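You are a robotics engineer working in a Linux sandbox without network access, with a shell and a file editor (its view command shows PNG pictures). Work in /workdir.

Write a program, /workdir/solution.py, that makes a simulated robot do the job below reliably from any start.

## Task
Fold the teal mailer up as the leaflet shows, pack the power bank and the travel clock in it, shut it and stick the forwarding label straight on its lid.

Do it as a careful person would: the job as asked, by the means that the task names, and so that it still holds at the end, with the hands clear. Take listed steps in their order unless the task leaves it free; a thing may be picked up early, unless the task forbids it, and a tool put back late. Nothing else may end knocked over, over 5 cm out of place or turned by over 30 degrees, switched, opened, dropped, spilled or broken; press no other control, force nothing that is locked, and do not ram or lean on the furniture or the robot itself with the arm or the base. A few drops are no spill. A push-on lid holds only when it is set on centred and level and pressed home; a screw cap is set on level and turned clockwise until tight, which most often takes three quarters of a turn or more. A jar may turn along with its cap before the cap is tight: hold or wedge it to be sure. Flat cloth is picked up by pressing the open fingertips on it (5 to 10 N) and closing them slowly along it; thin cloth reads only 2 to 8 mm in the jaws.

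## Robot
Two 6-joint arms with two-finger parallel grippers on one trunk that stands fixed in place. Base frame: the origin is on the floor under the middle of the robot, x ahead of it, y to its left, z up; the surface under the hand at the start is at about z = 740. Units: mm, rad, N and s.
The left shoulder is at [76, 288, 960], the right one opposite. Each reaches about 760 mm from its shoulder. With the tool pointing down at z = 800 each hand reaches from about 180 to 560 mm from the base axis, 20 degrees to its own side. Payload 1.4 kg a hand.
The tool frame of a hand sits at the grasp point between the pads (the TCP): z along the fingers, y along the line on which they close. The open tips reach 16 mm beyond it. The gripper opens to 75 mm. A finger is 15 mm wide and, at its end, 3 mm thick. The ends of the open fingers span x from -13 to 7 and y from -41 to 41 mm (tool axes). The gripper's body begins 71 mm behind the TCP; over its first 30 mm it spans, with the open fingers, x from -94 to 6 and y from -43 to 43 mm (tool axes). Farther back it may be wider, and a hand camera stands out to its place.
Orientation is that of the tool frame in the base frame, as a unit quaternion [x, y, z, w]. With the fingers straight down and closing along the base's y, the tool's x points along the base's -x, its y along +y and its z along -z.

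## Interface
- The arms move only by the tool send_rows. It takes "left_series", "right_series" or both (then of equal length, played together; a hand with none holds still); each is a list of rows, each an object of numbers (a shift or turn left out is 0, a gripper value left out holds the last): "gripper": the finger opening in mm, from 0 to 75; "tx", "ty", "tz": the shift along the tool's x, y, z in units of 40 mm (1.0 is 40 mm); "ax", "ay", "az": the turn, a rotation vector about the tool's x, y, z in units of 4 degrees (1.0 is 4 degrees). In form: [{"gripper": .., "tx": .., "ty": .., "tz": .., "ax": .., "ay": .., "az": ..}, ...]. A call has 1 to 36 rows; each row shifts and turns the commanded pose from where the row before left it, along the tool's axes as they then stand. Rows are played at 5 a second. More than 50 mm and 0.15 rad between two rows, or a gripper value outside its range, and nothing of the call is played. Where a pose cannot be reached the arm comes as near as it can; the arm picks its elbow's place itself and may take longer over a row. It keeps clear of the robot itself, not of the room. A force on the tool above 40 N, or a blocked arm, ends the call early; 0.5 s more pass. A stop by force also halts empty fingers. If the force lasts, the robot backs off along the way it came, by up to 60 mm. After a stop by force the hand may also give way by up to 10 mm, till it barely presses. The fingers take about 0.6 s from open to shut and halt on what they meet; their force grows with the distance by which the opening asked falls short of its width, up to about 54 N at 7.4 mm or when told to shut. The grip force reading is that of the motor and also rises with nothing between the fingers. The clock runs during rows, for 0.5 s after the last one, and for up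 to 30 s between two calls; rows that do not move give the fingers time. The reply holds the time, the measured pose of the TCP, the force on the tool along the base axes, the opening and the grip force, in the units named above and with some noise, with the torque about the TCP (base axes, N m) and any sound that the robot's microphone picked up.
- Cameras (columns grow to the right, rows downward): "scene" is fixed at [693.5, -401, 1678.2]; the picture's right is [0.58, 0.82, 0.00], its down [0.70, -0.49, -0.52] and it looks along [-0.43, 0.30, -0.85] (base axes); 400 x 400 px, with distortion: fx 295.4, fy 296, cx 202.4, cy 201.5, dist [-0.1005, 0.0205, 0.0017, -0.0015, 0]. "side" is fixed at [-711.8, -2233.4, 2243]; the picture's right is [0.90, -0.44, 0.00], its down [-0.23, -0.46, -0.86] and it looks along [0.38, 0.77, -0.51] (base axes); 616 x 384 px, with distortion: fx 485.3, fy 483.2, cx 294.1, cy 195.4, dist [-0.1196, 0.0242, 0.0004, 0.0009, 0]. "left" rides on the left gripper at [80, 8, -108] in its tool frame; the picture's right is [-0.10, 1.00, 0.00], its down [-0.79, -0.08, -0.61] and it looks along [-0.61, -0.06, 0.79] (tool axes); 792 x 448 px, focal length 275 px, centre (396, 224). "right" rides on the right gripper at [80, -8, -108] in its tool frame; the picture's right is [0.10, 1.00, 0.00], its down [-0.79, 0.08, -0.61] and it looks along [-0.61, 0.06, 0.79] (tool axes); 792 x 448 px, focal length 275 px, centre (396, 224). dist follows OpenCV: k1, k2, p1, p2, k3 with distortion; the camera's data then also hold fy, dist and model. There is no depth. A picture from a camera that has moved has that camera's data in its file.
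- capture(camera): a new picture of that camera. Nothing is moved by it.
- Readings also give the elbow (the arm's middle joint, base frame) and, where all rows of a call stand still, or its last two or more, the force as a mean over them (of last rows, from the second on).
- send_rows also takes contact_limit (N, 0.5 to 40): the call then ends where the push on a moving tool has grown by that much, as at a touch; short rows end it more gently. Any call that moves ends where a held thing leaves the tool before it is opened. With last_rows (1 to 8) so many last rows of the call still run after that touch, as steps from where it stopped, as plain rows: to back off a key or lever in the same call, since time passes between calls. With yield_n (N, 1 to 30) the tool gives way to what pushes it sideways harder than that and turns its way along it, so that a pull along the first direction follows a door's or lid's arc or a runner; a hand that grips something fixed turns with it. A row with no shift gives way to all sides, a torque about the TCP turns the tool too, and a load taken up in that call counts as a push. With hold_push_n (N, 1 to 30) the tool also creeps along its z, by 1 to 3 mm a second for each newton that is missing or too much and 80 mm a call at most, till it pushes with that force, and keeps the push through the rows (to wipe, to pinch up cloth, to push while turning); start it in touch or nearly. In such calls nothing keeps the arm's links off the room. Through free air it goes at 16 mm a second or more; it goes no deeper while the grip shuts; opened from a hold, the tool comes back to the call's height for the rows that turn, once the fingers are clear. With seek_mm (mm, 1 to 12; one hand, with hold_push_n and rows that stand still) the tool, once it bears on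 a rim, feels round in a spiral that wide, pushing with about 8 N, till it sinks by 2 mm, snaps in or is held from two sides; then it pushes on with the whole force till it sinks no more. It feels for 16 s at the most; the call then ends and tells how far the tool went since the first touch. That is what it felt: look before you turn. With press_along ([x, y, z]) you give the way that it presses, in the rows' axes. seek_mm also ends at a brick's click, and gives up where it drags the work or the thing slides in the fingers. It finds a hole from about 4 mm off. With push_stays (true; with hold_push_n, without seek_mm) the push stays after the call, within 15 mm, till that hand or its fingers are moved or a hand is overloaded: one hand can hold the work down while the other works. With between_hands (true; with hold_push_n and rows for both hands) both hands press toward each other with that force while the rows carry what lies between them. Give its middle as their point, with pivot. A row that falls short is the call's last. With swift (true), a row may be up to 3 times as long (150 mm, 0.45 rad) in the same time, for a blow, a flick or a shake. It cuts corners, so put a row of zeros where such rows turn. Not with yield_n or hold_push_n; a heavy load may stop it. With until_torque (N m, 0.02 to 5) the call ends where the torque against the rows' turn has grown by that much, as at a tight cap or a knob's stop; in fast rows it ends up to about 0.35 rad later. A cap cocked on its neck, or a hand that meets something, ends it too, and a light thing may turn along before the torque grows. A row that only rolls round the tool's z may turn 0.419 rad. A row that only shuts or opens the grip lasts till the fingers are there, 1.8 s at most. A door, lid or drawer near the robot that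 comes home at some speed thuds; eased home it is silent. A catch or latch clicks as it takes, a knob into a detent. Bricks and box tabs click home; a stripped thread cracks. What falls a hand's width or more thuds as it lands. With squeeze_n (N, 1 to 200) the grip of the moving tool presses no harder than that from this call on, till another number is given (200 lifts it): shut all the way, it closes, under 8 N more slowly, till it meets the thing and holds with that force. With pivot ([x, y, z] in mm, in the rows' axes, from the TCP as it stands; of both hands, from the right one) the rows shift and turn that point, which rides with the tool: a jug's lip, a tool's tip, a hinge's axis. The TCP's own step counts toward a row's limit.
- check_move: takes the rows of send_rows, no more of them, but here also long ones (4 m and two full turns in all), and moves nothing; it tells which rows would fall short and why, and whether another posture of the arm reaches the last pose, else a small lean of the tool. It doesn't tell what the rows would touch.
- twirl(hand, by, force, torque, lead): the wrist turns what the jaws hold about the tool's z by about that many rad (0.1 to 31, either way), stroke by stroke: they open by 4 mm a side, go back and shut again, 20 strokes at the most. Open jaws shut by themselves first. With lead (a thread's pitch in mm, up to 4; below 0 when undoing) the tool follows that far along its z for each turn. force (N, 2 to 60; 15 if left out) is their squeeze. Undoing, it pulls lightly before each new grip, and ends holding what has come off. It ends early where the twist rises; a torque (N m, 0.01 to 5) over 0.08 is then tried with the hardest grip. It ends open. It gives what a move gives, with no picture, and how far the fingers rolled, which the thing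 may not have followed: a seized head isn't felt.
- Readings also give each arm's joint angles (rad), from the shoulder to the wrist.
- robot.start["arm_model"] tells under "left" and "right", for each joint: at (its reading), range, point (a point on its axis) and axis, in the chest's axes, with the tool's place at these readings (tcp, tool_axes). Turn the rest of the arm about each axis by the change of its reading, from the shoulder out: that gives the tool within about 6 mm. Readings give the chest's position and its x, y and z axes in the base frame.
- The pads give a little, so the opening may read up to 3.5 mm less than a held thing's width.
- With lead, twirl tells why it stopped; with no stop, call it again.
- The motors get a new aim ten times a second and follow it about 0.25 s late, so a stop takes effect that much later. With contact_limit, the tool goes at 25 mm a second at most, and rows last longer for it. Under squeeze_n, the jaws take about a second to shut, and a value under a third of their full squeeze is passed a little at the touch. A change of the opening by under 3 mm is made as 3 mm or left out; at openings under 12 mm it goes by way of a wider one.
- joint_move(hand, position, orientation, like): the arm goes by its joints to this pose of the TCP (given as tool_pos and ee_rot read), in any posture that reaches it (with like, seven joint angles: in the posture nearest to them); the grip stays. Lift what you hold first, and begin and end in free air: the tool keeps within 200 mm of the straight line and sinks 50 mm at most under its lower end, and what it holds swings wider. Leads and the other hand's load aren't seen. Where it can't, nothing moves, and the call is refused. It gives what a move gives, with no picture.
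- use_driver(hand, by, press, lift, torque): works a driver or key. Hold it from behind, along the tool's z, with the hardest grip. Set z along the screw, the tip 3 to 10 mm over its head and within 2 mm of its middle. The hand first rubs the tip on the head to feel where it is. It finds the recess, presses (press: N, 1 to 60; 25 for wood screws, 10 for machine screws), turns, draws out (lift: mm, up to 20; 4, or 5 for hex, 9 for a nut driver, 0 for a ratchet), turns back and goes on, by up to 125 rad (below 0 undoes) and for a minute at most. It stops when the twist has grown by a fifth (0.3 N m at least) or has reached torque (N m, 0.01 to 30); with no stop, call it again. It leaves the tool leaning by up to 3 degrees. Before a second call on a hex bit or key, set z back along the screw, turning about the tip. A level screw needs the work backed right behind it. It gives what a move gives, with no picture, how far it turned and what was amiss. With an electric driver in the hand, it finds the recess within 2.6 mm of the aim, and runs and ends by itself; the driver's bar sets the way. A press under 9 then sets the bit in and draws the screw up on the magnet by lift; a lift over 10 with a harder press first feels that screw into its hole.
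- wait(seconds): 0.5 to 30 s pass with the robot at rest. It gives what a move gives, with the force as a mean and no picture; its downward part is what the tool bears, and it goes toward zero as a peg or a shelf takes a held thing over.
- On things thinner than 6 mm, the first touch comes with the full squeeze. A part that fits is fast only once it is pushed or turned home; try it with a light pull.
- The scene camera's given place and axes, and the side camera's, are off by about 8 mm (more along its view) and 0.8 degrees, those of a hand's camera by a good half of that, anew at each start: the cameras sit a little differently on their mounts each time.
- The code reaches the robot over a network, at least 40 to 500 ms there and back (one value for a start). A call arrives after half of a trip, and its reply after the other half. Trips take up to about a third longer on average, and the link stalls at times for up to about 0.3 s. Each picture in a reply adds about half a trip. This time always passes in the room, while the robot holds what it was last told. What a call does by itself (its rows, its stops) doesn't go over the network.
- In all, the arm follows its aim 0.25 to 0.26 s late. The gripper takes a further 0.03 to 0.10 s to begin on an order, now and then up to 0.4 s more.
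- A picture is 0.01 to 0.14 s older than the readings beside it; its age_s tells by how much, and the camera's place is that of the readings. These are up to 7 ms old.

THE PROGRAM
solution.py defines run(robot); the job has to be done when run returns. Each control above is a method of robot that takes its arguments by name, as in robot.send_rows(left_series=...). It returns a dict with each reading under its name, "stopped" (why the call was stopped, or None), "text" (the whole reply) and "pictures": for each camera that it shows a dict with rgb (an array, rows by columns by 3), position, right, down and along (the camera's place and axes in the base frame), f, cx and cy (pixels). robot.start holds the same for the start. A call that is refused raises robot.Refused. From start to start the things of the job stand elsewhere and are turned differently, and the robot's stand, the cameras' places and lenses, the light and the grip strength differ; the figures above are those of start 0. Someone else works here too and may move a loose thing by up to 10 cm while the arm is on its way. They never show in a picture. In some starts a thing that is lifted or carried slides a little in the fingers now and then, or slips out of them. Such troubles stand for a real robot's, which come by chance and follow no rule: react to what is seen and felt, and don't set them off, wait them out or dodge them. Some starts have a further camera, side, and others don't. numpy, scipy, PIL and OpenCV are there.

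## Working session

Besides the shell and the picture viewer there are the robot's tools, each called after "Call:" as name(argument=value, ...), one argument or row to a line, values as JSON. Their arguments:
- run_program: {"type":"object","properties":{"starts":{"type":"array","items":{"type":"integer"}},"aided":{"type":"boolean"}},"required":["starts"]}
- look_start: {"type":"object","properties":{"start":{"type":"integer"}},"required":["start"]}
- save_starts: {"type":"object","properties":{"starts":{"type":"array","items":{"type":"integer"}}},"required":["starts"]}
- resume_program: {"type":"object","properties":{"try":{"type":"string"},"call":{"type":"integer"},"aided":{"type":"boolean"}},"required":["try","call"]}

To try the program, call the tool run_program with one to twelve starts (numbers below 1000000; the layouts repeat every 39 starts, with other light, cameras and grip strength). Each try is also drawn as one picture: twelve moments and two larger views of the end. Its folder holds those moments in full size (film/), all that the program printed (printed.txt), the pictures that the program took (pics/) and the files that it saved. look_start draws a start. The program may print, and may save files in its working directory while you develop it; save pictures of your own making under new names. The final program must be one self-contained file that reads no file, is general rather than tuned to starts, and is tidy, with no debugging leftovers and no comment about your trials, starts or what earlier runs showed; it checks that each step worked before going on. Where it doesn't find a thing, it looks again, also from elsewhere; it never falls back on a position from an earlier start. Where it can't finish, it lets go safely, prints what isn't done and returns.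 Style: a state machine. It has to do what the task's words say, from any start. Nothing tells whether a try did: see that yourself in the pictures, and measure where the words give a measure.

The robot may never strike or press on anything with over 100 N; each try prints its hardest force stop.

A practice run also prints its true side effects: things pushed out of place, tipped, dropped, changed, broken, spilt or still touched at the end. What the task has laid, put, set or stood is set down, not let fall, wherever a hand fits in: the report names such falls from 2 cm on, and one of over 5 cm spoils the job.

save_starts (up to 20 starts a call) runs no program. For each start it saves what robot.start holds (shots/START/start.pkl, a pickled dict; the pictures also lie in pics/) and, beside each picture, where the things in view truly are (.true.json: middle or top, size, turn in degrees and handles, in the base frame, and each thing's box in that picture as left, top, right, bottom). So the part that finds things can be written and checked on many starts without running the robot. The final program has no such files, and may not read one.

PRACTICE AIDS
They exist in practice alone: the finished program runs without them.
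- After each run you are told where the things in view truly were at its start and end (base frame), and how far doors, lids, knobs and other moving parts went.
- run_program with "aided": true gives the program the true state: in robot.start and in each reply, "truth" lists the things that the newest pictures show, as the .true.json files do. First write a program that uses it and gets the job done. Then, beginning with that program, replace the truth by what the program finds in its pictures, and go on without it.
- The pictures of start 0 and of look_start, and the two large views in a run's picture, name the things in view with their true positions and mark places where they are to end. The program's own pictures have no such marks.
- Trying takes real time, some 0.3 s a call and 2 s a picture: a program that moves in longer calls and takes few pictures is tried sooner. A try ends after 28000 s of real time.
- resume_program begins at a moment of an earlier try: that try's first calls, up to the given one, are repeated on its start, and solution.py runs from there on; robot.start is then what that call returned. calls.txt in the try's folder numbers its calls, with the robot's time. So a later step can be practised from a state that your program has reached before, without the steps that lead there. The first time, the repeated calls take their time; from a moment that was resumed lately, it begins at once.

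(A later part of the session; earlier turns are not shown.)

```bash
cd /workdir; cat src/strokes.py
```

```text
# ---------------------------------------------------------------- strokes
#
# Most strokes are laid out in a crease's frame: x out along the unfolded panel, y along the crease, z the way
# it folds. The fingers close across the crease. 'side' is the end of the crease that the camera faces, 'lean'
# tilts the hand toward its camera, 'roll' tilts it the way the panel folds.

def length_of(name):
    return {'outer': WALL, 'front': FRONT_END - FLOOR_Y, 'tuck': TUCK_END - TUCK_Y}.get(name.rstrip('RL'), 50.6)


def side_panels(end):
    return [name + end for name in ('outer', 'top', 'inner', 'front_ear', 'back_ear')]


def across(side, lean, roll):
    return rot_y(-roll) @ pointing(-UP, vectors(0, side, 0)) @ rot_y(-lean)


def fingertip(lean, offset=0.0):
    """The tool point that touches first when the hand leans; offset picks a finger."""
    return vectors(np.clip(0.4 * lean, -4, 4), offset, 16)


def pinch_stroke(name, push=14.0, gap=6.0):
    """One fingertip pins the card behind a crease, the other catches the flap's edge, and the hand rolls it up."""
    touches = (name, BLANK.names[BLANK.parent[BLANK.index[name]]])

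    def build(shape, side, lean, along):
        crease, start = BLANK.crease(name, shape), shape[BLANK.index[name]]
        inside = WIDE - length_of(name) * cos(start) - gap

        def leg(rolls, heights, opening, angles, press=0.0, inward=0.0):
            point = fingertip(lean, -side * np.asarray(opening) / 2)
            poses = crease @ placed(across(side, lean, np.asarray(rolls)), vectors(-inside, along, heights), point)
            return Leg(poses, opening, BLANK.changed(shape, **{name: angles}), fingertip(lean, -side * 28), touches,
                       push * np.asarray(press), -UP - inward * crease[:3, 0])
        return 0.05 * np.abs(lean - 10), {
            'near': leg(-2.4, [55, 9], WIDE, start),
            'press': leg(-2.4, [5, 1, -2, -2, 0, 0, 0], WIDE, start, [0, 0, 0, 0, 0.3, 0.65, 1]),
            'shut': leg(-2.4, [0], WIDE - gap, start, 1, 0.1),
            'roll': leg([10, 20, 30, 40], 0, [58, 49, 48, 48], [27, 35, 46, 56], 1),
            'open': leg([20, 13], 0, [55, WIDE], 23, 1),
            'leave': leg([16, 8], [25, 60], WIDE, 23)}
    return build


def press_stroke(touches, height=0.0, opening=0.0, push=8.0):
    """The fingertips press down on level card."""
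    def build(shape, x, y, facing, lean):
        def leg(heights, press=0.0):
            poses = placed(rot_z(facing) @ across(1, lean, 0), vectors(x, y, height + heights), fingertip(lean))
            return Leg(poses, opening, shape, fingertip(lean), touches, press)
        return 0.04 * np.abs(lean - 10), {
            'near': leg(np.array([50, 12])), 'press': leg(np.array([4, 0, 0, 0]), push * np.array([0, 0.4, 0.8, 1]))}
    return build


def held(name, lean, side, along, depth, angles):
    """The tool's frame, in a crease's frame, with a flap between its fingers."""
    reach = length_of(name) - depth
    return placed(across(side, lean, angles - 90), vectors(reach * cos(angles), along, reach * sin(angles)), fingertip(lean))


def bite_legs(name, shape, side, lean, along, slope, aloft=False):
    """The fingers come down a slope, one under a raised flap and one over it, and shut. Also gives their depth."""
    length, crease, start = length_of(name), BLANK.crease(name, shape), shape[BLANK.index[name]]
    R, point = across(side, lean, slope - 90), fingertip(lean)
    depth = 22.0 if aloft else np.minimum(24, (length * sin(start) - 4.0) / sin(slope))
    opening = 54.0 if aloft else 36.0
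    aside = opening / 2 - (27 if name == 'tuck' else 6 if aloft else np.clip((start - 10) / 4, 2, 16))
    u = length * cos(start) - depth * cos(slope) - aside * sin(slope)
    z = length * sin(start) - depth * sin(slope) + aside * cos(slope)
    way = np.array([60, 34])
    outside = (u + way * cos(slope), z + way * sin(slope)) if start > 30 or aloft else (u + 26, z + np.array([40, 0]))
    return depth, {
        'near': Leg(crease @ placed(R, vectors(outside[0], along, outside[1]), point), opening, shape),
        'in': Leg(crease @ placed(R, vectors(u, along, z), point), opening, shape, touches=(name,)),
        'shut': Leg(crease @ held(name, lean, side, along, depth, slope), 0.0, shape, touches=(name,))}


def wall_stroke(ear, end=156, rest=92, aloft=False, push=16):
    """A hand takes an ear by its faces, and by it folds the ear's wall right over and back upright."""
    wall = ear.split('_')[0]

    def build(shape, side, lean, along, slope, middle, last):
        depth, legs = bite_legs(ear, shape, side, lean, along, slope, aloft)

        def leg(angles, opening=0.0, back=0.0, press=0.0):
            bends = middle + np.where(angles < 90, slope - middle, 1.1 * (middle - last)) * cos(angles)
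            poses = BLANK.crease(ear, BLANK.changed(shape, **{wall: angles})) @ held(ear, lean, side, along, depth, bends)
            part = Leg(backed(poses, back), opening, BLANK.changed(shape, **{wall: angles, ear: bends}),
                       touches=(ear, 'wing' + ear[-1]), press=press)
            part.alone = True
            return part
        start = shape[BLANK.index[wall]]
        for part in legs.values():
            part.raised = 16.0 * (aloft and start < 30)
        legs.update(over=leg(np.linspace(start + 14, end, 10), press=np.linspace(1, 4, 10)),
                    iron=leg(np.full(3, end), press=push * np.array([0.5, 0.8, 1])),
                    back=leg(np.linspace(end - 16, rest, 4), press=np.linspace(5, 1, 4)),
                    leave=leg(np.array([rest, rest]), 36.0, [15, 50]))
        return 0.08 * np.abs(slope - 35) + 0.05 * np.abs(last), legs
    return build


def flap_stroke(name, end=154, push=16):
    """A hand takes a raised flap by its faces, folds it right over and brings it back upright."""
    def build(shape, side, lean, along):
        start = shape[BLANK.index[name]]
        depth, legs = bite_legs(name, shape, side, lean, along, start)

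        def leg(angles, opening=0.0, back=0.0, press=0.0):
            poses = BLANK.crease(name, shape) @ held(name, lean, side, along, depth, angles)
            return Leg(backed(poses, back), opening,
                       BLANK.changed(shape, **{name: angles}), touches=(name,), press=press)
        legs.update(over=leg(np.linspace(start + 24, end, 6), press=np.linspace(1, 4, 6)),
                    iron=leg(np.full(3, end), press=push * np.array([0.5, 0.8, 1])),
                    back=leg(np.linspace(end - 16, 92, 4), press=np.linspace(5, 1, 4)),
                    leave=leg(np.array([90, 90]), 36.0, [15, 50]))
        return 0.05 * np.abs(lean), legs
    return build


def clamp_stroke(name, push, upright=None):
    """A hand takes a standing wall, or a rolled side, by its faces, and bears down on it."""
    layers, touches = (3.4, side_panels(name[-1])) if name.startswith('outer') else (0.0, (name,))

    def build(shape, side, lean, along):
        crease, start = BLANK.crease(name, shape) @ frame(None, (-layers, 0, 0)), shape[BLANK.index[name]]

        def leg(angle, back, opening, press=0.0):
            poses = backed(crease @ held(name, lean, side, along, 24, angle), back)
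            return Leg(poses, opening, BLANK.changed(shape, **{name: angle}), touches=touches, press=press)
        return 0.05 * np.abs(lean - 10), {
            'near': leg(start, [70, 42], 30.0), 'in': leg(start, [0], 30.0), 'press': leg(upright or start, [0], 0.0, push)}
    return build


def poke_stroke(name, end, sink=0.0, radius=40.0, push=2.2, rest=78):
    """The shut fingertips push a flap right over, and let it come back."""
    point = np.array([0, 0, 12.0])

    def build(shape, up, along, lean, twist, first, last):
        crease, start = BLANK.crease(name, shape), shape[BLANK.index[name]]

        def leg(angles, gap, press=0.0, back=0.0):
            slopes = first + (last - first) * np.clip(angles / 130, 0, 1)
            R = across(up, lean, slopes - 90) @ rot_z(twist)
            place = vectors(radius * cos(angles) + gap * sin(angles), along, radius * sin(angles) - gap * cos(angles))
            way = rotate(crease[:3, :3], vectors(-sin(angles), 0, cos(angles))) - sink * np.clip(angles / 45 - 1.5, 0, 1)[:, None] * UP
            poses = backed(crease @ placed(R, place, point), back)
            return Leg(poses, 0.0, BLANK.changed(shape, **{name: angles}), point, (name,), press, way)
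        over, back = np.linspace(start, end, 9), np.linspace(end - 18, rest, 4)
        return 0.05 * np.abs(first + 35) + 0.04 * np.abs(last - 45) + 0.06 * np.abs(lean - 35), {
            'near': leg(np.array([start, start]), np.array([20, 14]), back=[45, 0]),
            'over': leg(over, 6, push * np.clip((over - start) / 25, 0, 1)),
            'back': leg(back, 6, push * (back - rest) / 70),
            'leave': leg(np.array([rest, rest]), 14, back=[5, 55])}
    return build


def roll_stroke(end, first=35.0, moment=160.0):
    """One fingertip rolls a side up and over; the other finger backs the outer wall, and the two shut on it."""
    panels = [name + end for name in ('outer', 'top', 'inner')]

    def build(shape, side, lean, along):
        crease, shape = BLANK.crease(panels[0], shape), BLANK.changed(shape, front=88.0, back=88.0)

        def leg(outer, top, inner, radius, slopes, load=0.0, drag=0.0, back=0.0, opening=None):
            outer, top, inner, radius, slopes = (np.asarray(v, float) for v in (outer, top, inner, radius, slopes))
            shapes, flap = BLANK.changed(shape, **dict(zip(panels, (outer, top, inner)))), outer + top + inner
            u = WALL * cos(outer) + 7 * cos(outer + top) + radius * cos(flap) + 3 * sin(flap)
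            z = WALL * sin(outer) + 7 * sin(outer + top) + radius * sin(flap) - 3 * cos(flap)
            if opening is None:
                opening = np.where(flap > 140, (6 - u) / sin(slopes), np.clip(z - 25, 4, 50))
            point = fingertip(lean, -side * opening / 2)
            poses = crease @ placed(across(side, lean, slopes - 90), vectors(u, along, z), point)
            lever = np.where(top > 25, radius + 7 * (inner < 20), np.hypot(u, z))
            way = vectors(-sin(flap) * (flap < 180), 0, cos(flap)) + drag * vectors(cos(flap), 0, sin(flap))
            return Leg(backed(poses, back), opening, shapes, fingertip(lean), panels,
                       load * moment / lever, rotate(crease[:3, :3], way))
        rise = np.array([12, 24, 38, 52, 66, 80, 90, 90])
        return 0.06 * np.abs(lean - 20), {
            'near': leg([5, 5], 0, 0, 44, first, back=[70, 30]),
            'up': leg(rise, [0, 0, 2, 4, 6, 7, 8, 30], [0, 0, 2, 4, 6, 6, 6, 8], [44, 44, 44, 42, 40, 38, 36, 34],
                      first + (58 - first) * np.clip(rise / 45 - 1, 0, 1), load=1),
            'over': leg(90, [50, 70, 88, 90], [10, 12, 16, 32], 33, [58, 62, 68, 74], load=1),
            'down': leg(90, 90, [48, 62, 74], [36, 40, 44], [82, 90, 90], load=1, drag=1),
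            'shut': leg(90, 90, [88], 48, 90),
            'leave': leg([90, 90], 90, 88, 48, 90, back=[0, 75], opening=30.0)}
    return build


def nudge_stroke(end, radius=125.0, upright=104.0):
    """The shut fingertips push the back wall upright, from behind a wing."""
    point, s = np.array([0, 0, 12.0]), 1 if end == 'R' else -1

    def build(shape, lean, slope, twist):
        crease, start = BLANK.crease('back', shape), shape[BLANK.index['back']]

        def leg(angles, gap, back=0.0):
            angles = np.asarray(angles, float)
            place = vectors(radius * cos(angles) + gap * sin(angles), -s * 108, radius * sin(angles) - gap * cos(angles))
            poses = crease @ placed(across(-s, lean, slope - 90) @ rot_z(twist), place, point)
            return Leg(backed(poses, back), 0.0, BLANK.changed(shape, back=angles),
                       point, ('wing' + end,))
        return 0.05 * np.abs(slope - 50), {
            'near': leg([start, start], 20, [50, 0]), 'push': leg(np.linspace(start, upright, 4), 6),
            'leave': leg([84, 84], 20, [0, 50])}
    return build


def seat_stroke(end, push=20.0):
    """The fingertips press across a rolled side's ridge, so that its tabs go home."""
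    def build(shape, facing, tilt, along):
        R = rot_x(tilt) @ rot_z(facing) @ across(1, 0, 0)

        def leg(heights, press=0.0):
            poses = placed(R, vectors(SIGN[end] * (FLOOR_X - 5), along, heights), TIP_END)
            return Leg(poses, 0.0, shape, TIP_END, side_panels(end), press)
        return 0.05 * np.abs(tilt) + 0.05 * np.abs(along), {
            'near': leg(np.array([115, 74])), 'press': leg(np.array([63, 63, 63, 63]), push * np.array([0, 0.3, 0.7, 1]))}
    return build


def thing_stroke(pose, half, slack=20.0):
    """A hand takes a flat thing across its width, or sets it down; the pose is that of its underside."""
    def build(shape, facing, lean, tilt, skew, along):
        R = rot_z(skew) @ rot_y(tilt) @ across(facing, lean, 0)
        opening = np.minimum(2 * half[0] + slack + 0.8 * np.abs(skew), WIDE)
        grip = pose @ placed(R, vectors(0, along - 4 * facing * sin(lean), 3 + (half[0] + 6) * np.abs(sin(tilt))), fingertip(lean))

        def leg(heights, opening):
            return Leg(frame(None, np.reshape(heights, (-1, 1)) * UP) @ grip, opening, shape, fingertip(lean))
        return 0.05 * np.abs(lean - 25) + 0.6 * np.abs(tilt) + 0.3 * np.abs(skew) + 0.1 * np.abs(along), {
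            'near': leg([85, 30], opening), 'in': leg([0], opening)}
    return build


def tuck_stroke(end=110.0):
    """A hand takes the tuck flap by its faces and folds it forward while the lid leans back."""
    def build(shape, side, lean, along, slope, back):
        depth, legs = bite_legs('tuck', shape, side, lean, along, slope, aloft=True)

        def leg(lids, tucks, opening=0.0, away=0.0, press=0.0):
            both = BLANK.changed(shape, lid=lids, tuck=tucks)
            poses = BLANK.crease('tuck', both) @ held('tuck', lean, side, along, depth, tucks)
            return Leg(backed(poses, away), opening, both, touches=('tuck',), press=press)
        t = np.linspace(0.25, 1, 4)
        legs.update(over=leg(-back * t, slope + (end - slope) * t, press=5),
                    back=leg(-back * (1 - t), end * (1 - 0.45 * t), press=4 * (1 - t)),
                    leave=leg(0 * back, np.full(2, 0.55 * end), 36.0, [15, 50]))
        return 0.05 * np.abs(lean) + 0.2 * back, legs
    return build


def curl_stroke(name, radius=36.0, push=4.0, rest=90):
    """One fingertip rolls a flap over; the other gets behind the panel that bears it, and the two shut on both."""
    touches = (name, 'lid', 'tuck')

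    def build(shape, side, lean, along, first, last):
        crease, start = BLANK.crease(name, shape), shape[BLANK.index[name]]

        def leg(angles, gap, press=0.0, back=0.0):
            angles = np.asarray(angles, float)
            slopes = first + (last - first) * np.clip(angles / 130, 0, 1)
            reach, give = np.interp(angles, [20, 80], [radius + 4, radius]), np.interp(angles, [0, 25, 80, 115], [0, 10, 10, 0])
            u, z = reach * cos(angles) + gap * sin(angles), reach * sin(angles) - gap * cos(angles) + give * (gap < 10)
            opening = np.interp(angles, [95, 140, 180], [radius + 22, radius * sin(140) + 6, 0]) + 4 * (angles > 165)
            poses = crease @ placed(across(side, lean, slopes - 90), vectors(u, along, z), fingertip(lean, -side * opening / 2))
            way = rotate(crease[:3, :3], vectors(-sin(angles), 0, cos(angles) * (angles < 90)))
            return Leg(backed(poses, back), opening, BLANK.changed(shape, **{name: angles}),
                       fingertip(lean), touches, press, way)
        over, back = np.linspace(start, 145, 8), np.linspace(150, rest, 4)
        return 0.05 * np.abs(first + 20) + 0.2 * np.abs(last) + 0.04 * np.abs(np.abs(lean) - 30), {
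            'near': leg([start, start], np.array([20, 14]), back=[45, 0]),
            'over': leg(over, 3, push * np.clip((over - start) / 25, 0, 1)),
            'shut': leg([160, 172], 2),
            'back': leg(back, 3, push * (back - rest) / 70),
            'leave': leg([rest, rest], 14, back=[5, 55])}
    return build


def close_stroke(bend=112.0, radius=37.0, behind=50.0):
    """One finger bends the tuck in and the other lowers the lid, till the tuck is behind the front wall; then it presses."""
    chord = radius * cos(bend) + CARD / 2 * sin(bend) + behind, radius * sin(bend) + CARD / 2 * (1 - cos(bend))
    span, pitch = np.hypot(*chord), np.degrees(np.arctan2(*chord))

    def build(shape, side, lean, along):
        def leg(lids, tucks, pitches, opening, place, finger, inward=0.0, down=0.0, back=0.0):
            lids, tucks = np.broadcast_arrays(np.asarray(lids, float), np.asarray(tucks, float))
            both, opening = BLANK.changed(shape, lid=lids, tuck=tucks), np.asarray(opening, float)
            R, crease = across(side, lean, -90 - np.asarray(pitches)), BLANK.crease('tuck', both)
            poses = crease @ placed(R, vectors(place[0], along, place[1]), fingertip(lean, finger * side * opening / 2))
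            way = rotate(crease[..., :3, :3], vectors(-np.asarray(inward), 0, down))
            return Leg(backed(poses, back), opening, both, fingertip(lean), ('lid', 'tuck'), 1.0, way)

        def on_tuck(lids, tucks, gap=CARD / 2, **rest):
            tucks = np.asarray(tucks, float)
            place = radius * cos(tucks) + gap * sin(tucks), radius * sin(tucks) - gap * cos(tucks)
            opening = span + 0.45 * (bend - np.maximum(tucks, 92))
            return leg(lids, tucks, np.interp(tucks, [45, 100], [0, pitch]), opening, place, -1, **rest)

        def on_lid(lids, pitches, opening, **rest):
            return leg(lids, 90.0, pitches, opening, (-behind, -CARD / 2), 1, **rest)
        lid, tuck = shape[BLANK.index['lid']], shape[BLANK.index['tuck']]
        return 0.05 * np.abs(lean) + 0.05 * np.abs(along), {
            'near': on_tuck(lid, [tuck, tuck], np.array([14, 10]), back=[50, 0]),
            'over': on_tuck(lid + np.linspace(0, 12, 5), np.linspace(tuck, 96, 5), inward=[0, 1.5, 3.5, 5, 5], down=[0, 0.5, 0.5, 0, -0.5]),
            'shut': on_tuck(lid + 14, [(96 + bend) / 2, bend], inward=4.5),
            'swing': on_tuck(np.linspace(lid + 14, 50, 4)[1:], np.full(3, bend), inward=[4, 3.5, 3], down=1.2),
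            'lower': on_tuck([56, 63, 69], np.full(3, bend), inward=3, down=1.2),
            'press': on_lid([71, 74, 82, 92, 92], [58, 72, 80, 80, 80], [span, span + 6, 72, 72, 72], inward=[1.5, 0, 0, 0, 0], down=[3, 3.5, 4, 5, 8]),
            'leave': on_lid([90, 90], 80, 72, back=[12, 70])}
    return build


LABEL = np.array([35.0, 50.0])
CORNER, OVERHANG = (15.0, 44.0), 24.0
LID_TOP, FEEDER_TOP = WALL + CARD / 2, TABLE_Z + 75


def label_grip(side, lean, slope, place):
    return placed(across(side, lean, slope - 90), place, fingertip(lean))


def peel_stroke(edge):
    """A hand takes the label by an overhanging corner and peels it off; edge is that edge's frame, x pointing off it."""
    def build(shape, side, lean, slope):
        def leg(slopes, out, up, opening, pull=0.0):
            poses = edge @ label_grip(side, lean, slopes, vectors(out, -side * CORNER[1], up))
            return Leg(poses, opening, shape, fingertip(lean), press=pull, way=edge[:3, :3] @ vectors(cos(70), 0, sin(70)))
        way, slopes = np.array([70, 32]), np.maximum(slope, [40, 55, 55])
        strip = OVERHANG - CORNER[0]
        return 0.3 * (slope - 20) + 0.1 * np.abs(lean), {
            'near': leg(slope, way * cos(slope) - CORNER[0], way * sin(slope), 44.0),
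            'in': leg(slope, np.array([-CORNER[0]]), 0, 44.0),
            'peel': leg(slopes, strip * cos(slopes) - OVERHANG, strip * sin(slopes), 0.0, np.array([3, 5, 6])),
            'lift': leg(55, np.array([-14, -10, -4, 5]), np.array([25, 50, 80, 115]), 0.0, np.array([5, 4, 2, 0]))}
    return build


def lay_stroke(x):
    """A hand lays the label on the lid, far edge first, and draws its finger out from under it."""
    free = 2 * LABEL[0] - CORNER[0]

    def build(shape, facing, side, lean, slope):
        far = frame(rot_z(facing), (x, 2, LID_TOP)) @ frame(None, (-LABEL[0], 0, 0))

        def leg(out, up, opening):
            poses = far @ label_grip(side, lean, slope, vectors(out, -side * CORNER[1], up))
            return Leg(poses, opening, shape, fingertip(lean), BLANK.names)
        down = slope * np.array([1, 0.7, 0.4, 0])
        return 0.3 * (slope - 20), {
            'near': leg(free * cos(slope), free * sin(slope) + np.array([45, 14]), 0.0),
            'down': leg(free * cos(down), np.maximum(free * sin(down), 4), 0.0),
            'out': leg(free + np.array([2, 20, 45, 60]), np.array([7, 7, 12, 45]), 10.0)}
    return build
```

```bash
cd /workdir; cat src/motion.py src/sight.py src/body.py
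```

```text
# ---------------------------------------------------------------- moving the arms

TIP_END = np.array([0.0, 0.0, 16.0])
WIDE = 75.0


class Arm:
    """One arm: its readings, the pose last commanded, and commands that make up for the joints' friction."""
    FRICTION = np.radians([0.33, 1.1, 0.65, 0.45, 0.62, 0.45])

    def __init__(self, hand, start):
        self.hand = hand
        chest = frame(orthonormal(np.array(start['chest axes']).T), start['chest position'])
        self.chain = Chain(start['arm_model'][hand], chest, SIDE[hand])
        self.model, self.lens = ArmModel(self.chain), Lens(start['pictures'][hand])
        self.read(start)
        self.resync()
        self.opening = min(self.width, WIDE)

    def read(self, reply):
        self.stated = frame(Rotation.from_quat(reply[self.hand + '_ee_rot']).as_matrix(), reply[self.hand + '_tool_pos'])
        self.q = self.chain.refine(self.stated, np.array(reply[self.hand + '_joint angles'])[JOINTS])
        self.width = reply[self.hand + '_grip_width']
        self.force = np.array(reply[self.hand + '_contact_force'])

    def resync(self):
        self.command, self.q_command = self.stated.copy(), self.q.copy()

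    @property
    def lean(self):
        """Which way each joint is being urged, from -1 to 1."""
        return np.clip((self.q_command - self.q) / self.FRICTION, -1, 1)

    @property
    def tool(self):
        return self.model.links(self.q, self.lean)[0]

    @property
    def balls(self):
        """The arm where it is, and where the robot takes its command to put it."""
        return np.array([Bulk.centres(links, self.width)
                         for links in (self.model.links(self.q), self.chain.forward(self.q_command))])

    def joint_path(self, frames):
        path, margin = self.model.solve(frames)
        if margin.min() < -4:
            raise Setback(f'the {self.hand} arm cannot reach that far')
        return path

    def commands(self, path, forces=None, point=TIP_END):
        """Commands that lead each joint by its friction along a path, and bear with forces at a tool point."""
        lead, last, out = self.lean * self.FRICTION, self.q, []
        for q in path:
            lead = np.clip(lead + 12 * (q - last), -self.FRICTION, self.FRICTION)
            out.append(q + lead)
            last = q
        return np.array(out) + (0 if forces is None else self.model.strain(path, forces, point))

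    def even(self, commands, openings):
        """Commands with their openings, and steps put in wherever one would be too long for a row."""
        commands = np.clip(commands, *(self.chain.limits + (0.004, -0.004)).T)
        openings = np.broadcast_to(self.opening if openings is None else openings, len(commands))
        joints = np.r_[[self.q_command], commands]
        frames, out = self.chain.forward(joints)[0], []
        for i, opening in enumerate(openings):
            distance, angle = apart(frames[i], frames[i + 1])
            count = int(np.ceil(max(distance / 44, angle / 7.6, 1e-6)))
            out += [(q, opening) for q in np.linspace(joints[i], joints[i + 1], count + 1)[1:]]
        return out

    def rows(self, steps):
        rows = []
        for q, opening in steps:
            T = self.chain.forward(q)[0]
            step = inverse(self.command) @ T
            values = np.r_[step[:3, 3] / 40, np.degrees(rot_log(step[:3, :3])) / 4]
            rows.append(dict(zip(('tx', 'ty', 'tz', 'ax', 'ay', 'az'), map(float, values))))
            if opening != self.opening:
                rows[-1]['gripper'] = self.opening = float(np.clip(opening, 0, WIDE))
            self.command, self.q_command = T, q
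        return rows


class Rig:
    """Both arms and the robot that plays their rows."""

    def __init__(self, robot):
        self.robot, self.heard, self.slips = robot, '', 0
        self.arms = {hand: Arm(hand, robot.start) for hand in HANDS}

    def play(self, moves, rest=0, **options):
        """Play commands and openings, given per hand. A stop is a setback unless a contact limit asks for one."""
        steps = {hand: self.arms[hand].even(*move) for hand, move in moves.items()}
        length = max(map(len, steps.values())) + rest
        steps = {hand: some + [some[-1]] * (length - len(some)) for hand, some in steps.items()}
        for first in range(0, length, 36):
            series = {hand + '_series': self.arms[hand].rows(some[first:first + 36]) for hand, some in steps.items()}
            reply = self.robot.send_rows(**series, **options)
            self.heard += ''.join(line for line in reply['text'].splitlines() if 'heard' in line)
            for arm in self.arms.values():
                arm.read(reply)
            if not reply['stopped'] and 'short by' not in reply['text']:
                continue
            left = {hand: ([arm.q_command], None) for hand, arm in self.arms.items()}
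            for arm in self.arms.values():
                arm.resync()
            slip = re.search(r'row (\d+).*left the tool', reply['text'])
            if slip:
                self.slips += 1
                first = min(first + int(slip[1]), length - 1)
                left.update({hand: tuple(zip(*some[first:])) for hand, some in steps.items()})
                return self.play(left, **options)
            if 'contact_limit' in options:
                return False
            raise Setback(f"a move ended early: {reply['stopped'] or 'it fell short'}")
        return True

    def along(self, hand, goals, openings=None, forces=None, point=TIP_END, step=15.0, angle=5.0):
        """Commands and openings for a path through goals; openings and forces are given at the goals."""
        arm = self.arms[hand]
        goals = np.reshape(goals, (-1, 4, 4))
        pieces = [densify(a, [b], step, angle, point) for a, b in zip([arm.tool, *goals], goals)]
        ends = np.cumsum([len(piece) for piece in pieces]) - 1
        rows = np.arange(ends[-1] + 1)
        if openings is not None:
            openings = np.interp(rows, ends, np.broadcast_to(openings, len(goals)))
        if forces is not None:
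            forces = np.array([np.interp(rows, ends, part) for part in np.broadcast_to(forces, (len(goals), 3)).T]).T
        return arm.commands(arm.joint_path(np.concatenate(pieces)), forces, point), openings

    def move(self, hand, goals, openings=None, forces=None, point=TIP_END, step=15.0, angle=5.0, **options):
        return self.play({hand: self.along(hand, goals, openings, forces, point, step, angle)}, **options)

    def grip(self, hand, opening, rest=2, **options):
        """Work the fingers alone. Gives the width that they come to."""
        arm = self.arms[hand]
        self.play({hand: ([arm.q_command], opening)}, rest, **options)
        return arm.width

    def settle(self, hand, goal, point=TIP_END, tolerance=1.2):
        """Work off what the soft joints leave between the tool and its goal."""
        arm = self.arms[hand]
        for _ in range(3):
            distance = apart(arm.tool, goal, point)[0]
            if distance < tolerance:
                break
            if distance > 16:
                raise Setback(f'something is in the way of the {hand} hand')
            error = arm.joint_path(goal) - arm.q
            urge, need = arm.q_command - arm.q, np.sign(error) * arm.FRICTION
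            slipping = np.sign(error) * (urge - need) > -0.3 * arm.FRICTION
            urge = np.where(np.abs(error) > np.radians(0.08), np.where(slipping, urge, need) + error, urge)
            self.play({hand: ([arm.q + urge], None)}, rest=2)

    def shot(self, hand):
        picture = self.robot.capture(camera=hand)['pictures'][hand]
        image = cv2.GaussianBlur(np.ascontiguousarray(picture['rgb'][..., :3]), (0, 0), 0.7)
        return Shot(self.arms[hand], self.arms[hand].q, [arm.balls[0] for arm in self.arms.values()], image)


# ---------------------------------------------------------------- finding things

def cover(shots, shape, guesses):
    """The place (x, y, yaw) at which the mailer best covers the card in some pictures, sought from guesses."""
    outlines = [apply(panel, np.c_[outline, np.zeros(len(outline))])
                for panel, outline in zip(BLANK.frames(shape), BLANK.outlines)]
    corners, ends = np.concatenate(outlines), np.cumsum([len(outline) for outline in outlines])[:-1]
    evidence = []
    for shot in shots:
        colours = Colours(shot.image[::4, ::4])
        pixels = 4 * np.moveaxis(np.indices(colours.card.shape)[::-1], 0, -1)
        plain = ~colours.dark & ~shot.hidden(600 * shot.lens.rays(pixels))
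        evidence.append(np.where(colours.card, 1.0, -1.0 * plain))

    def misfit(place):
        world, total = apply(box_at(place), corners), 0.0
        for shot, signs in zip(shots, evidence):
            mask = np.zeros(signs.shape, np.uint8)
            for polygon in np.split(np.clip(4 * shot.pixels(world), -2e4, 2e4).astype(np.int32), ends):
                cv2.fillPoly(mask, [polygon], 1, shift=4)
            total -= signs[mask > 0].sum()
        return total
    simplex = np.r_[np.zeros((1, 3)), np.diag([30, 30, 12])]
    fits = [minimize(misfit, guess, method='Nelder-Mead', options=dict(initial_simplex=guess + simplex, maxfev=70))
            for guess in sorted(guesses, key=misfit)[:5]]
    return min(fits, key=lambda fit: fit.fun).x


class Thing:
    """A flat thing with rounded corners, known by its colour and size. Its pose is that of its underside."""
    WAYS = np.array(arc(0, 0, 1, 0, 345, 24))

    def __init__(self, name, size, colour, rounding):
        self.name, self.half, self.colour, self.pose = name, np.array(size) / 2, colour, None
        outline, bevel = np.sign(self.WAYS + 1e-9) * (self.half[:2] - rounding) + rounding * self.WAYS, rounding / 2
        self.rings = np.array([vectors(*(outline - inset * self.WAYS).T, z)
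                               for inset, z in ((bevel, size[2]), (0, size[2] - bevel), (0, bevel))])

    @property
    def block(self):
        return Block(self.pose @ frame(None, self.half * UP), self.half)

    def find(self, shot, z, around):
        """Seek it at a height, with some kind of colour around it. Gives its doubt (mm) and pose for each match."""
        colours, matches = Colours(shot.image), []
        own = getattr(colours, self.colour)
        near = cv2.dilate(own.astype(np.uint8), np.ones((15, 15))) > 0
        mask = cv2.morphologyEx((own | colours.white & near).astype(np.uint8), cv2.MORPH_CLOSE, np.ones((5, 5)))
        for contour in cv2.findContours(mask, cv2.RETR_EXTERNAL, cv2.CHAIN_APPROX_NONE)[0]:
            contour = contour[:, 0]
            middle, size, _ = cv2.minAreaRect(shot.on_level(contour, z + 2 * self.half[2])[:, :2].astype(np.float32))
            middle = np.array([*middle, z])
            if len(contour) < 40 or not 0.3 < np.prod(size) / np.prod(2 * self.half[:2]) < 3.5:
                continue
            extents = contour @ self.WAYS.T
            beyond = contour[extents.argmax(0)] + 4 * self.WAYS
            depth, steepness = apply(inverse(shot.camera), middle)[2], unit(shot.camera[:3, 3] - middle)[2]
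            points = depth * shot.lens.rays(beyond)
            plain = shot.lens.shows(points, 1) & ~shot.hidden(points)
            columns, rows = beyond[plain].astype(int).T
            if steepness > 0.35 and plain.sum() >= 14 and getattr(colours, around)[rows, columns].mean() > 0.25:
                scale = depth / shot.lens.focal[0]
                miss, pose = self.match(shot, middle, extents.max(0) + 0.5, plain, scale)
                if miss < 1.5 + 0.8 * scale:
                    matches.append(((miss + scale + 0.15 * (~plain).sum()) / steepness ** 2, pose))
        return matches

    def match(self, shot, middle, extents, plain, scale):
        """Fit its outline to a patch's extents. Its sides may or may not be part of the patch."""
        def pose(place):
            return frame(rot_z(place[2]), (place[0], place[1], middle[2]))

        def misses(place):
            reach = (shot.pixels(apply(pose(place), self.rings)) @ self.WAYS.T).max(1)
            top, whole = reach[:2].max(0), reach.max(0)
            return scale * (np.clip(extents, top, whole) - extents + 0.1 * (whole - extents))[plain]
        fit = min((least_squares(misses, (*middle[:2], yaw), loss='soft_l1', max_nfev=20) for yaw in (0, 60, 120)),
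                  key=lambda fit: fit.cost)
        return np.sqrt(np.mean(fit.fun ** 2)), pose(fit.x)


class Ground:
    """Where the table is bare. Its near and right edges are open; whatever else bounds it is taken to be tall."""
    CELL, CORNER = 6.0, np.array([60.0, -780.0])

    def __init__(self, shots, panels, blocks):
        cells = np.moveaxis(np.indices((150, 260)), 0, -1) * self.CELL + self.CORNER
        points = vectors(cells[..., 0], cells[..., 1], TABLE_Z)
        bare = np.zeros(cells.shape[:2], bool)
        for shot in shots:
            seen = apply(inverse(shot.camera), points)
            bare |= shot.lens.shows(seen) & Colours(sample(shot.image, shot.lens.project(seen))).table & ~shot.hidden(seen)
        bare = ndimage.binary_opening(bare, iterations=2)
        covered = (BLANK.gaps(panels, points.reshape(-1, 3)).min(0) < 15).reshape(bare.shape)
        for block in blocks:
            covered |= block.gaps(points) < 45
        near = int(np.percentile(bare[:, 50:210].argmax(0), 25))
        right = int(np.median(bare[near + 10:near + 60].argmax(1)))
        self.near, self.right = self.CORNER + self.CELL * np.array([near, right])
        free = ndimage.binary_closing(bare | covered, iterations=3)
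        free[:near + 8], free[:, :right + 10] = free[near + 8], free[:, [right + 10]]
        self.room = self.CELL * ndimage.distance_transform_edt(ndimage.binary_fill_holes(free))

    def gaps(self, points):
        cell = np.clip(np.round((points[..., :2] - self.CORNER) / self.CELL), 0, np.subtract(self.room.shape, 1)).astype(int)
        return self.room[cell[..., 0], cell[..., 1]] - self.CELL

    def support(self, points):
        """How far points are from the table's open edges."""
        return np.minimum(points[..., 0] - self.near, points[..., 1] - self.right)


# ---------------------------------------------------------------- the arms' bulk, as balls

class Bulk:
    """Balls that cover an arm: the two fingers, the hand with its camera, the wrist, forearm and upper arm."""
    FINGER = np.array([(-2, 1.5, 13, 3), (3, 1.5, 13, 3), (-8, 3, 4, 4.5), (2, 3, 4, 4.5), (-17, 4, -7, 6), (-7, 4, -7, 6),
                       (3, 4, -7, 6), (-28, 6, -21, 8), (-13, 6, -21, 8), (3, 6, -21, 8), (-42, 8, -37, 10),
                       (-20, 8, -37, 10), (3, 9, -37, 11), (-80, 10, -55, 12), (-58, 10, -52, 13), (-36, 10, -54, 13),
                       (-15, 10, -54, 13), (4, 10, -54, 13)])
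    PALM = np.array([(x, y, -77, 17) for x in (-82, -55, -30, -6) for y in (-30, 0, 30)]
                    + [(-44, 0, z, 31) for z in (-105, -130, -155, -180)] + [(-83, 0, -98, 16)]
                    + [(x, 0, -123, 6) for x in (-5, 8, 21, 34, 47, 60)] + [(83, 0, -120, 21)])
    HAND = np.r_[FINGER, FINGER * (1, -1, 1, 1), PALM]
    FINGERS = 2 * len(FINGER)
    SPREAD = np.r_[np.repeat([0.5, -0.5], len(FINGER)), np.zeros(len(PALM))][:, None] * Y
    RADII = np.r_[HAND[:, 3], 36, 38, 32, 38, 38, np.full(7, 36), np.full(5, 48)]
    LOWER = len(RADII) - 12
    AT_WORK = np.r_[np.maximum(0, 16 + 0.17 * (HAND[:, 2] - 16)), np.zeros(len(RADII) - len(HAND))]
    CARE = 1 + AT_WORK / 9
    LARGE = np.flatnonzero(RADII >= 6)

    @classmethod
    def centres(cls, links, opening):
        T, points, axes = links
        local = cls.HAND[:, :3] + np.asarray(opening, float)[..., None, None] * cls.SPREAD
        shoulder, elbow, knuckle, motor = (points[..., [i], :] for i in (1, 2, 3, 4))
        wrist, hinge = apply(T, WRIST)[..., None, :], axes[..., [3], :]
        crook = elbow + 60 * unit(cross(hinge, elbow - knuckle) + 0.245 * (knuckle - elbow))
        return np.concatenate([
            local @ np.swapaxes(T[..., :3, :3], -1, -2) + T[..., None, :3, 3],
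            wrist + np.c_[[45, 72]] * unit(motor - wrist), (knuckle + motor) / 2, knuckle + np.c_[[15, -15]] * hinge,
            crook + np.c_[np.linspace(0, 0.86, 7)] * (knuckle - crook),
            shoulder + np.c_[np.linspace(0.2, 1, 5)] * (elbow - shoulder)], -2)

    @classmethod
    def between(cls, a, b):
        """The gap from each ball of an arm (.., ball, 3) to another arm in any of its poses."""
        b = b[..., cls.LARGE, :].reshape(-1, 3)
        squared = (a ** 2).sum(-1)[..., None] + (b ** 2).sum(-1) - 2 * a @ b.T
        radii = np.resize(cls.RADII[cls.LARGE], len(b))
        return (np.sqrt(np.maximum(squared, 0)) - radii).min(-1) - cls.RADII


class Block:
    """A thing in the way, as a box with a frame and half sizes."""

    def __init__(self, pose, half):
        self.pose, self.half = pose, np.array(half, float)

    def gaps(self, points):
        return np.linalg.norm(np.maximum(np.abs(apply(inverse(self.pose), points)) - self.half, 0), axis=-1)


STAND = Block(frame(None, (0, 0, 805)), (156, 417, 45))
```

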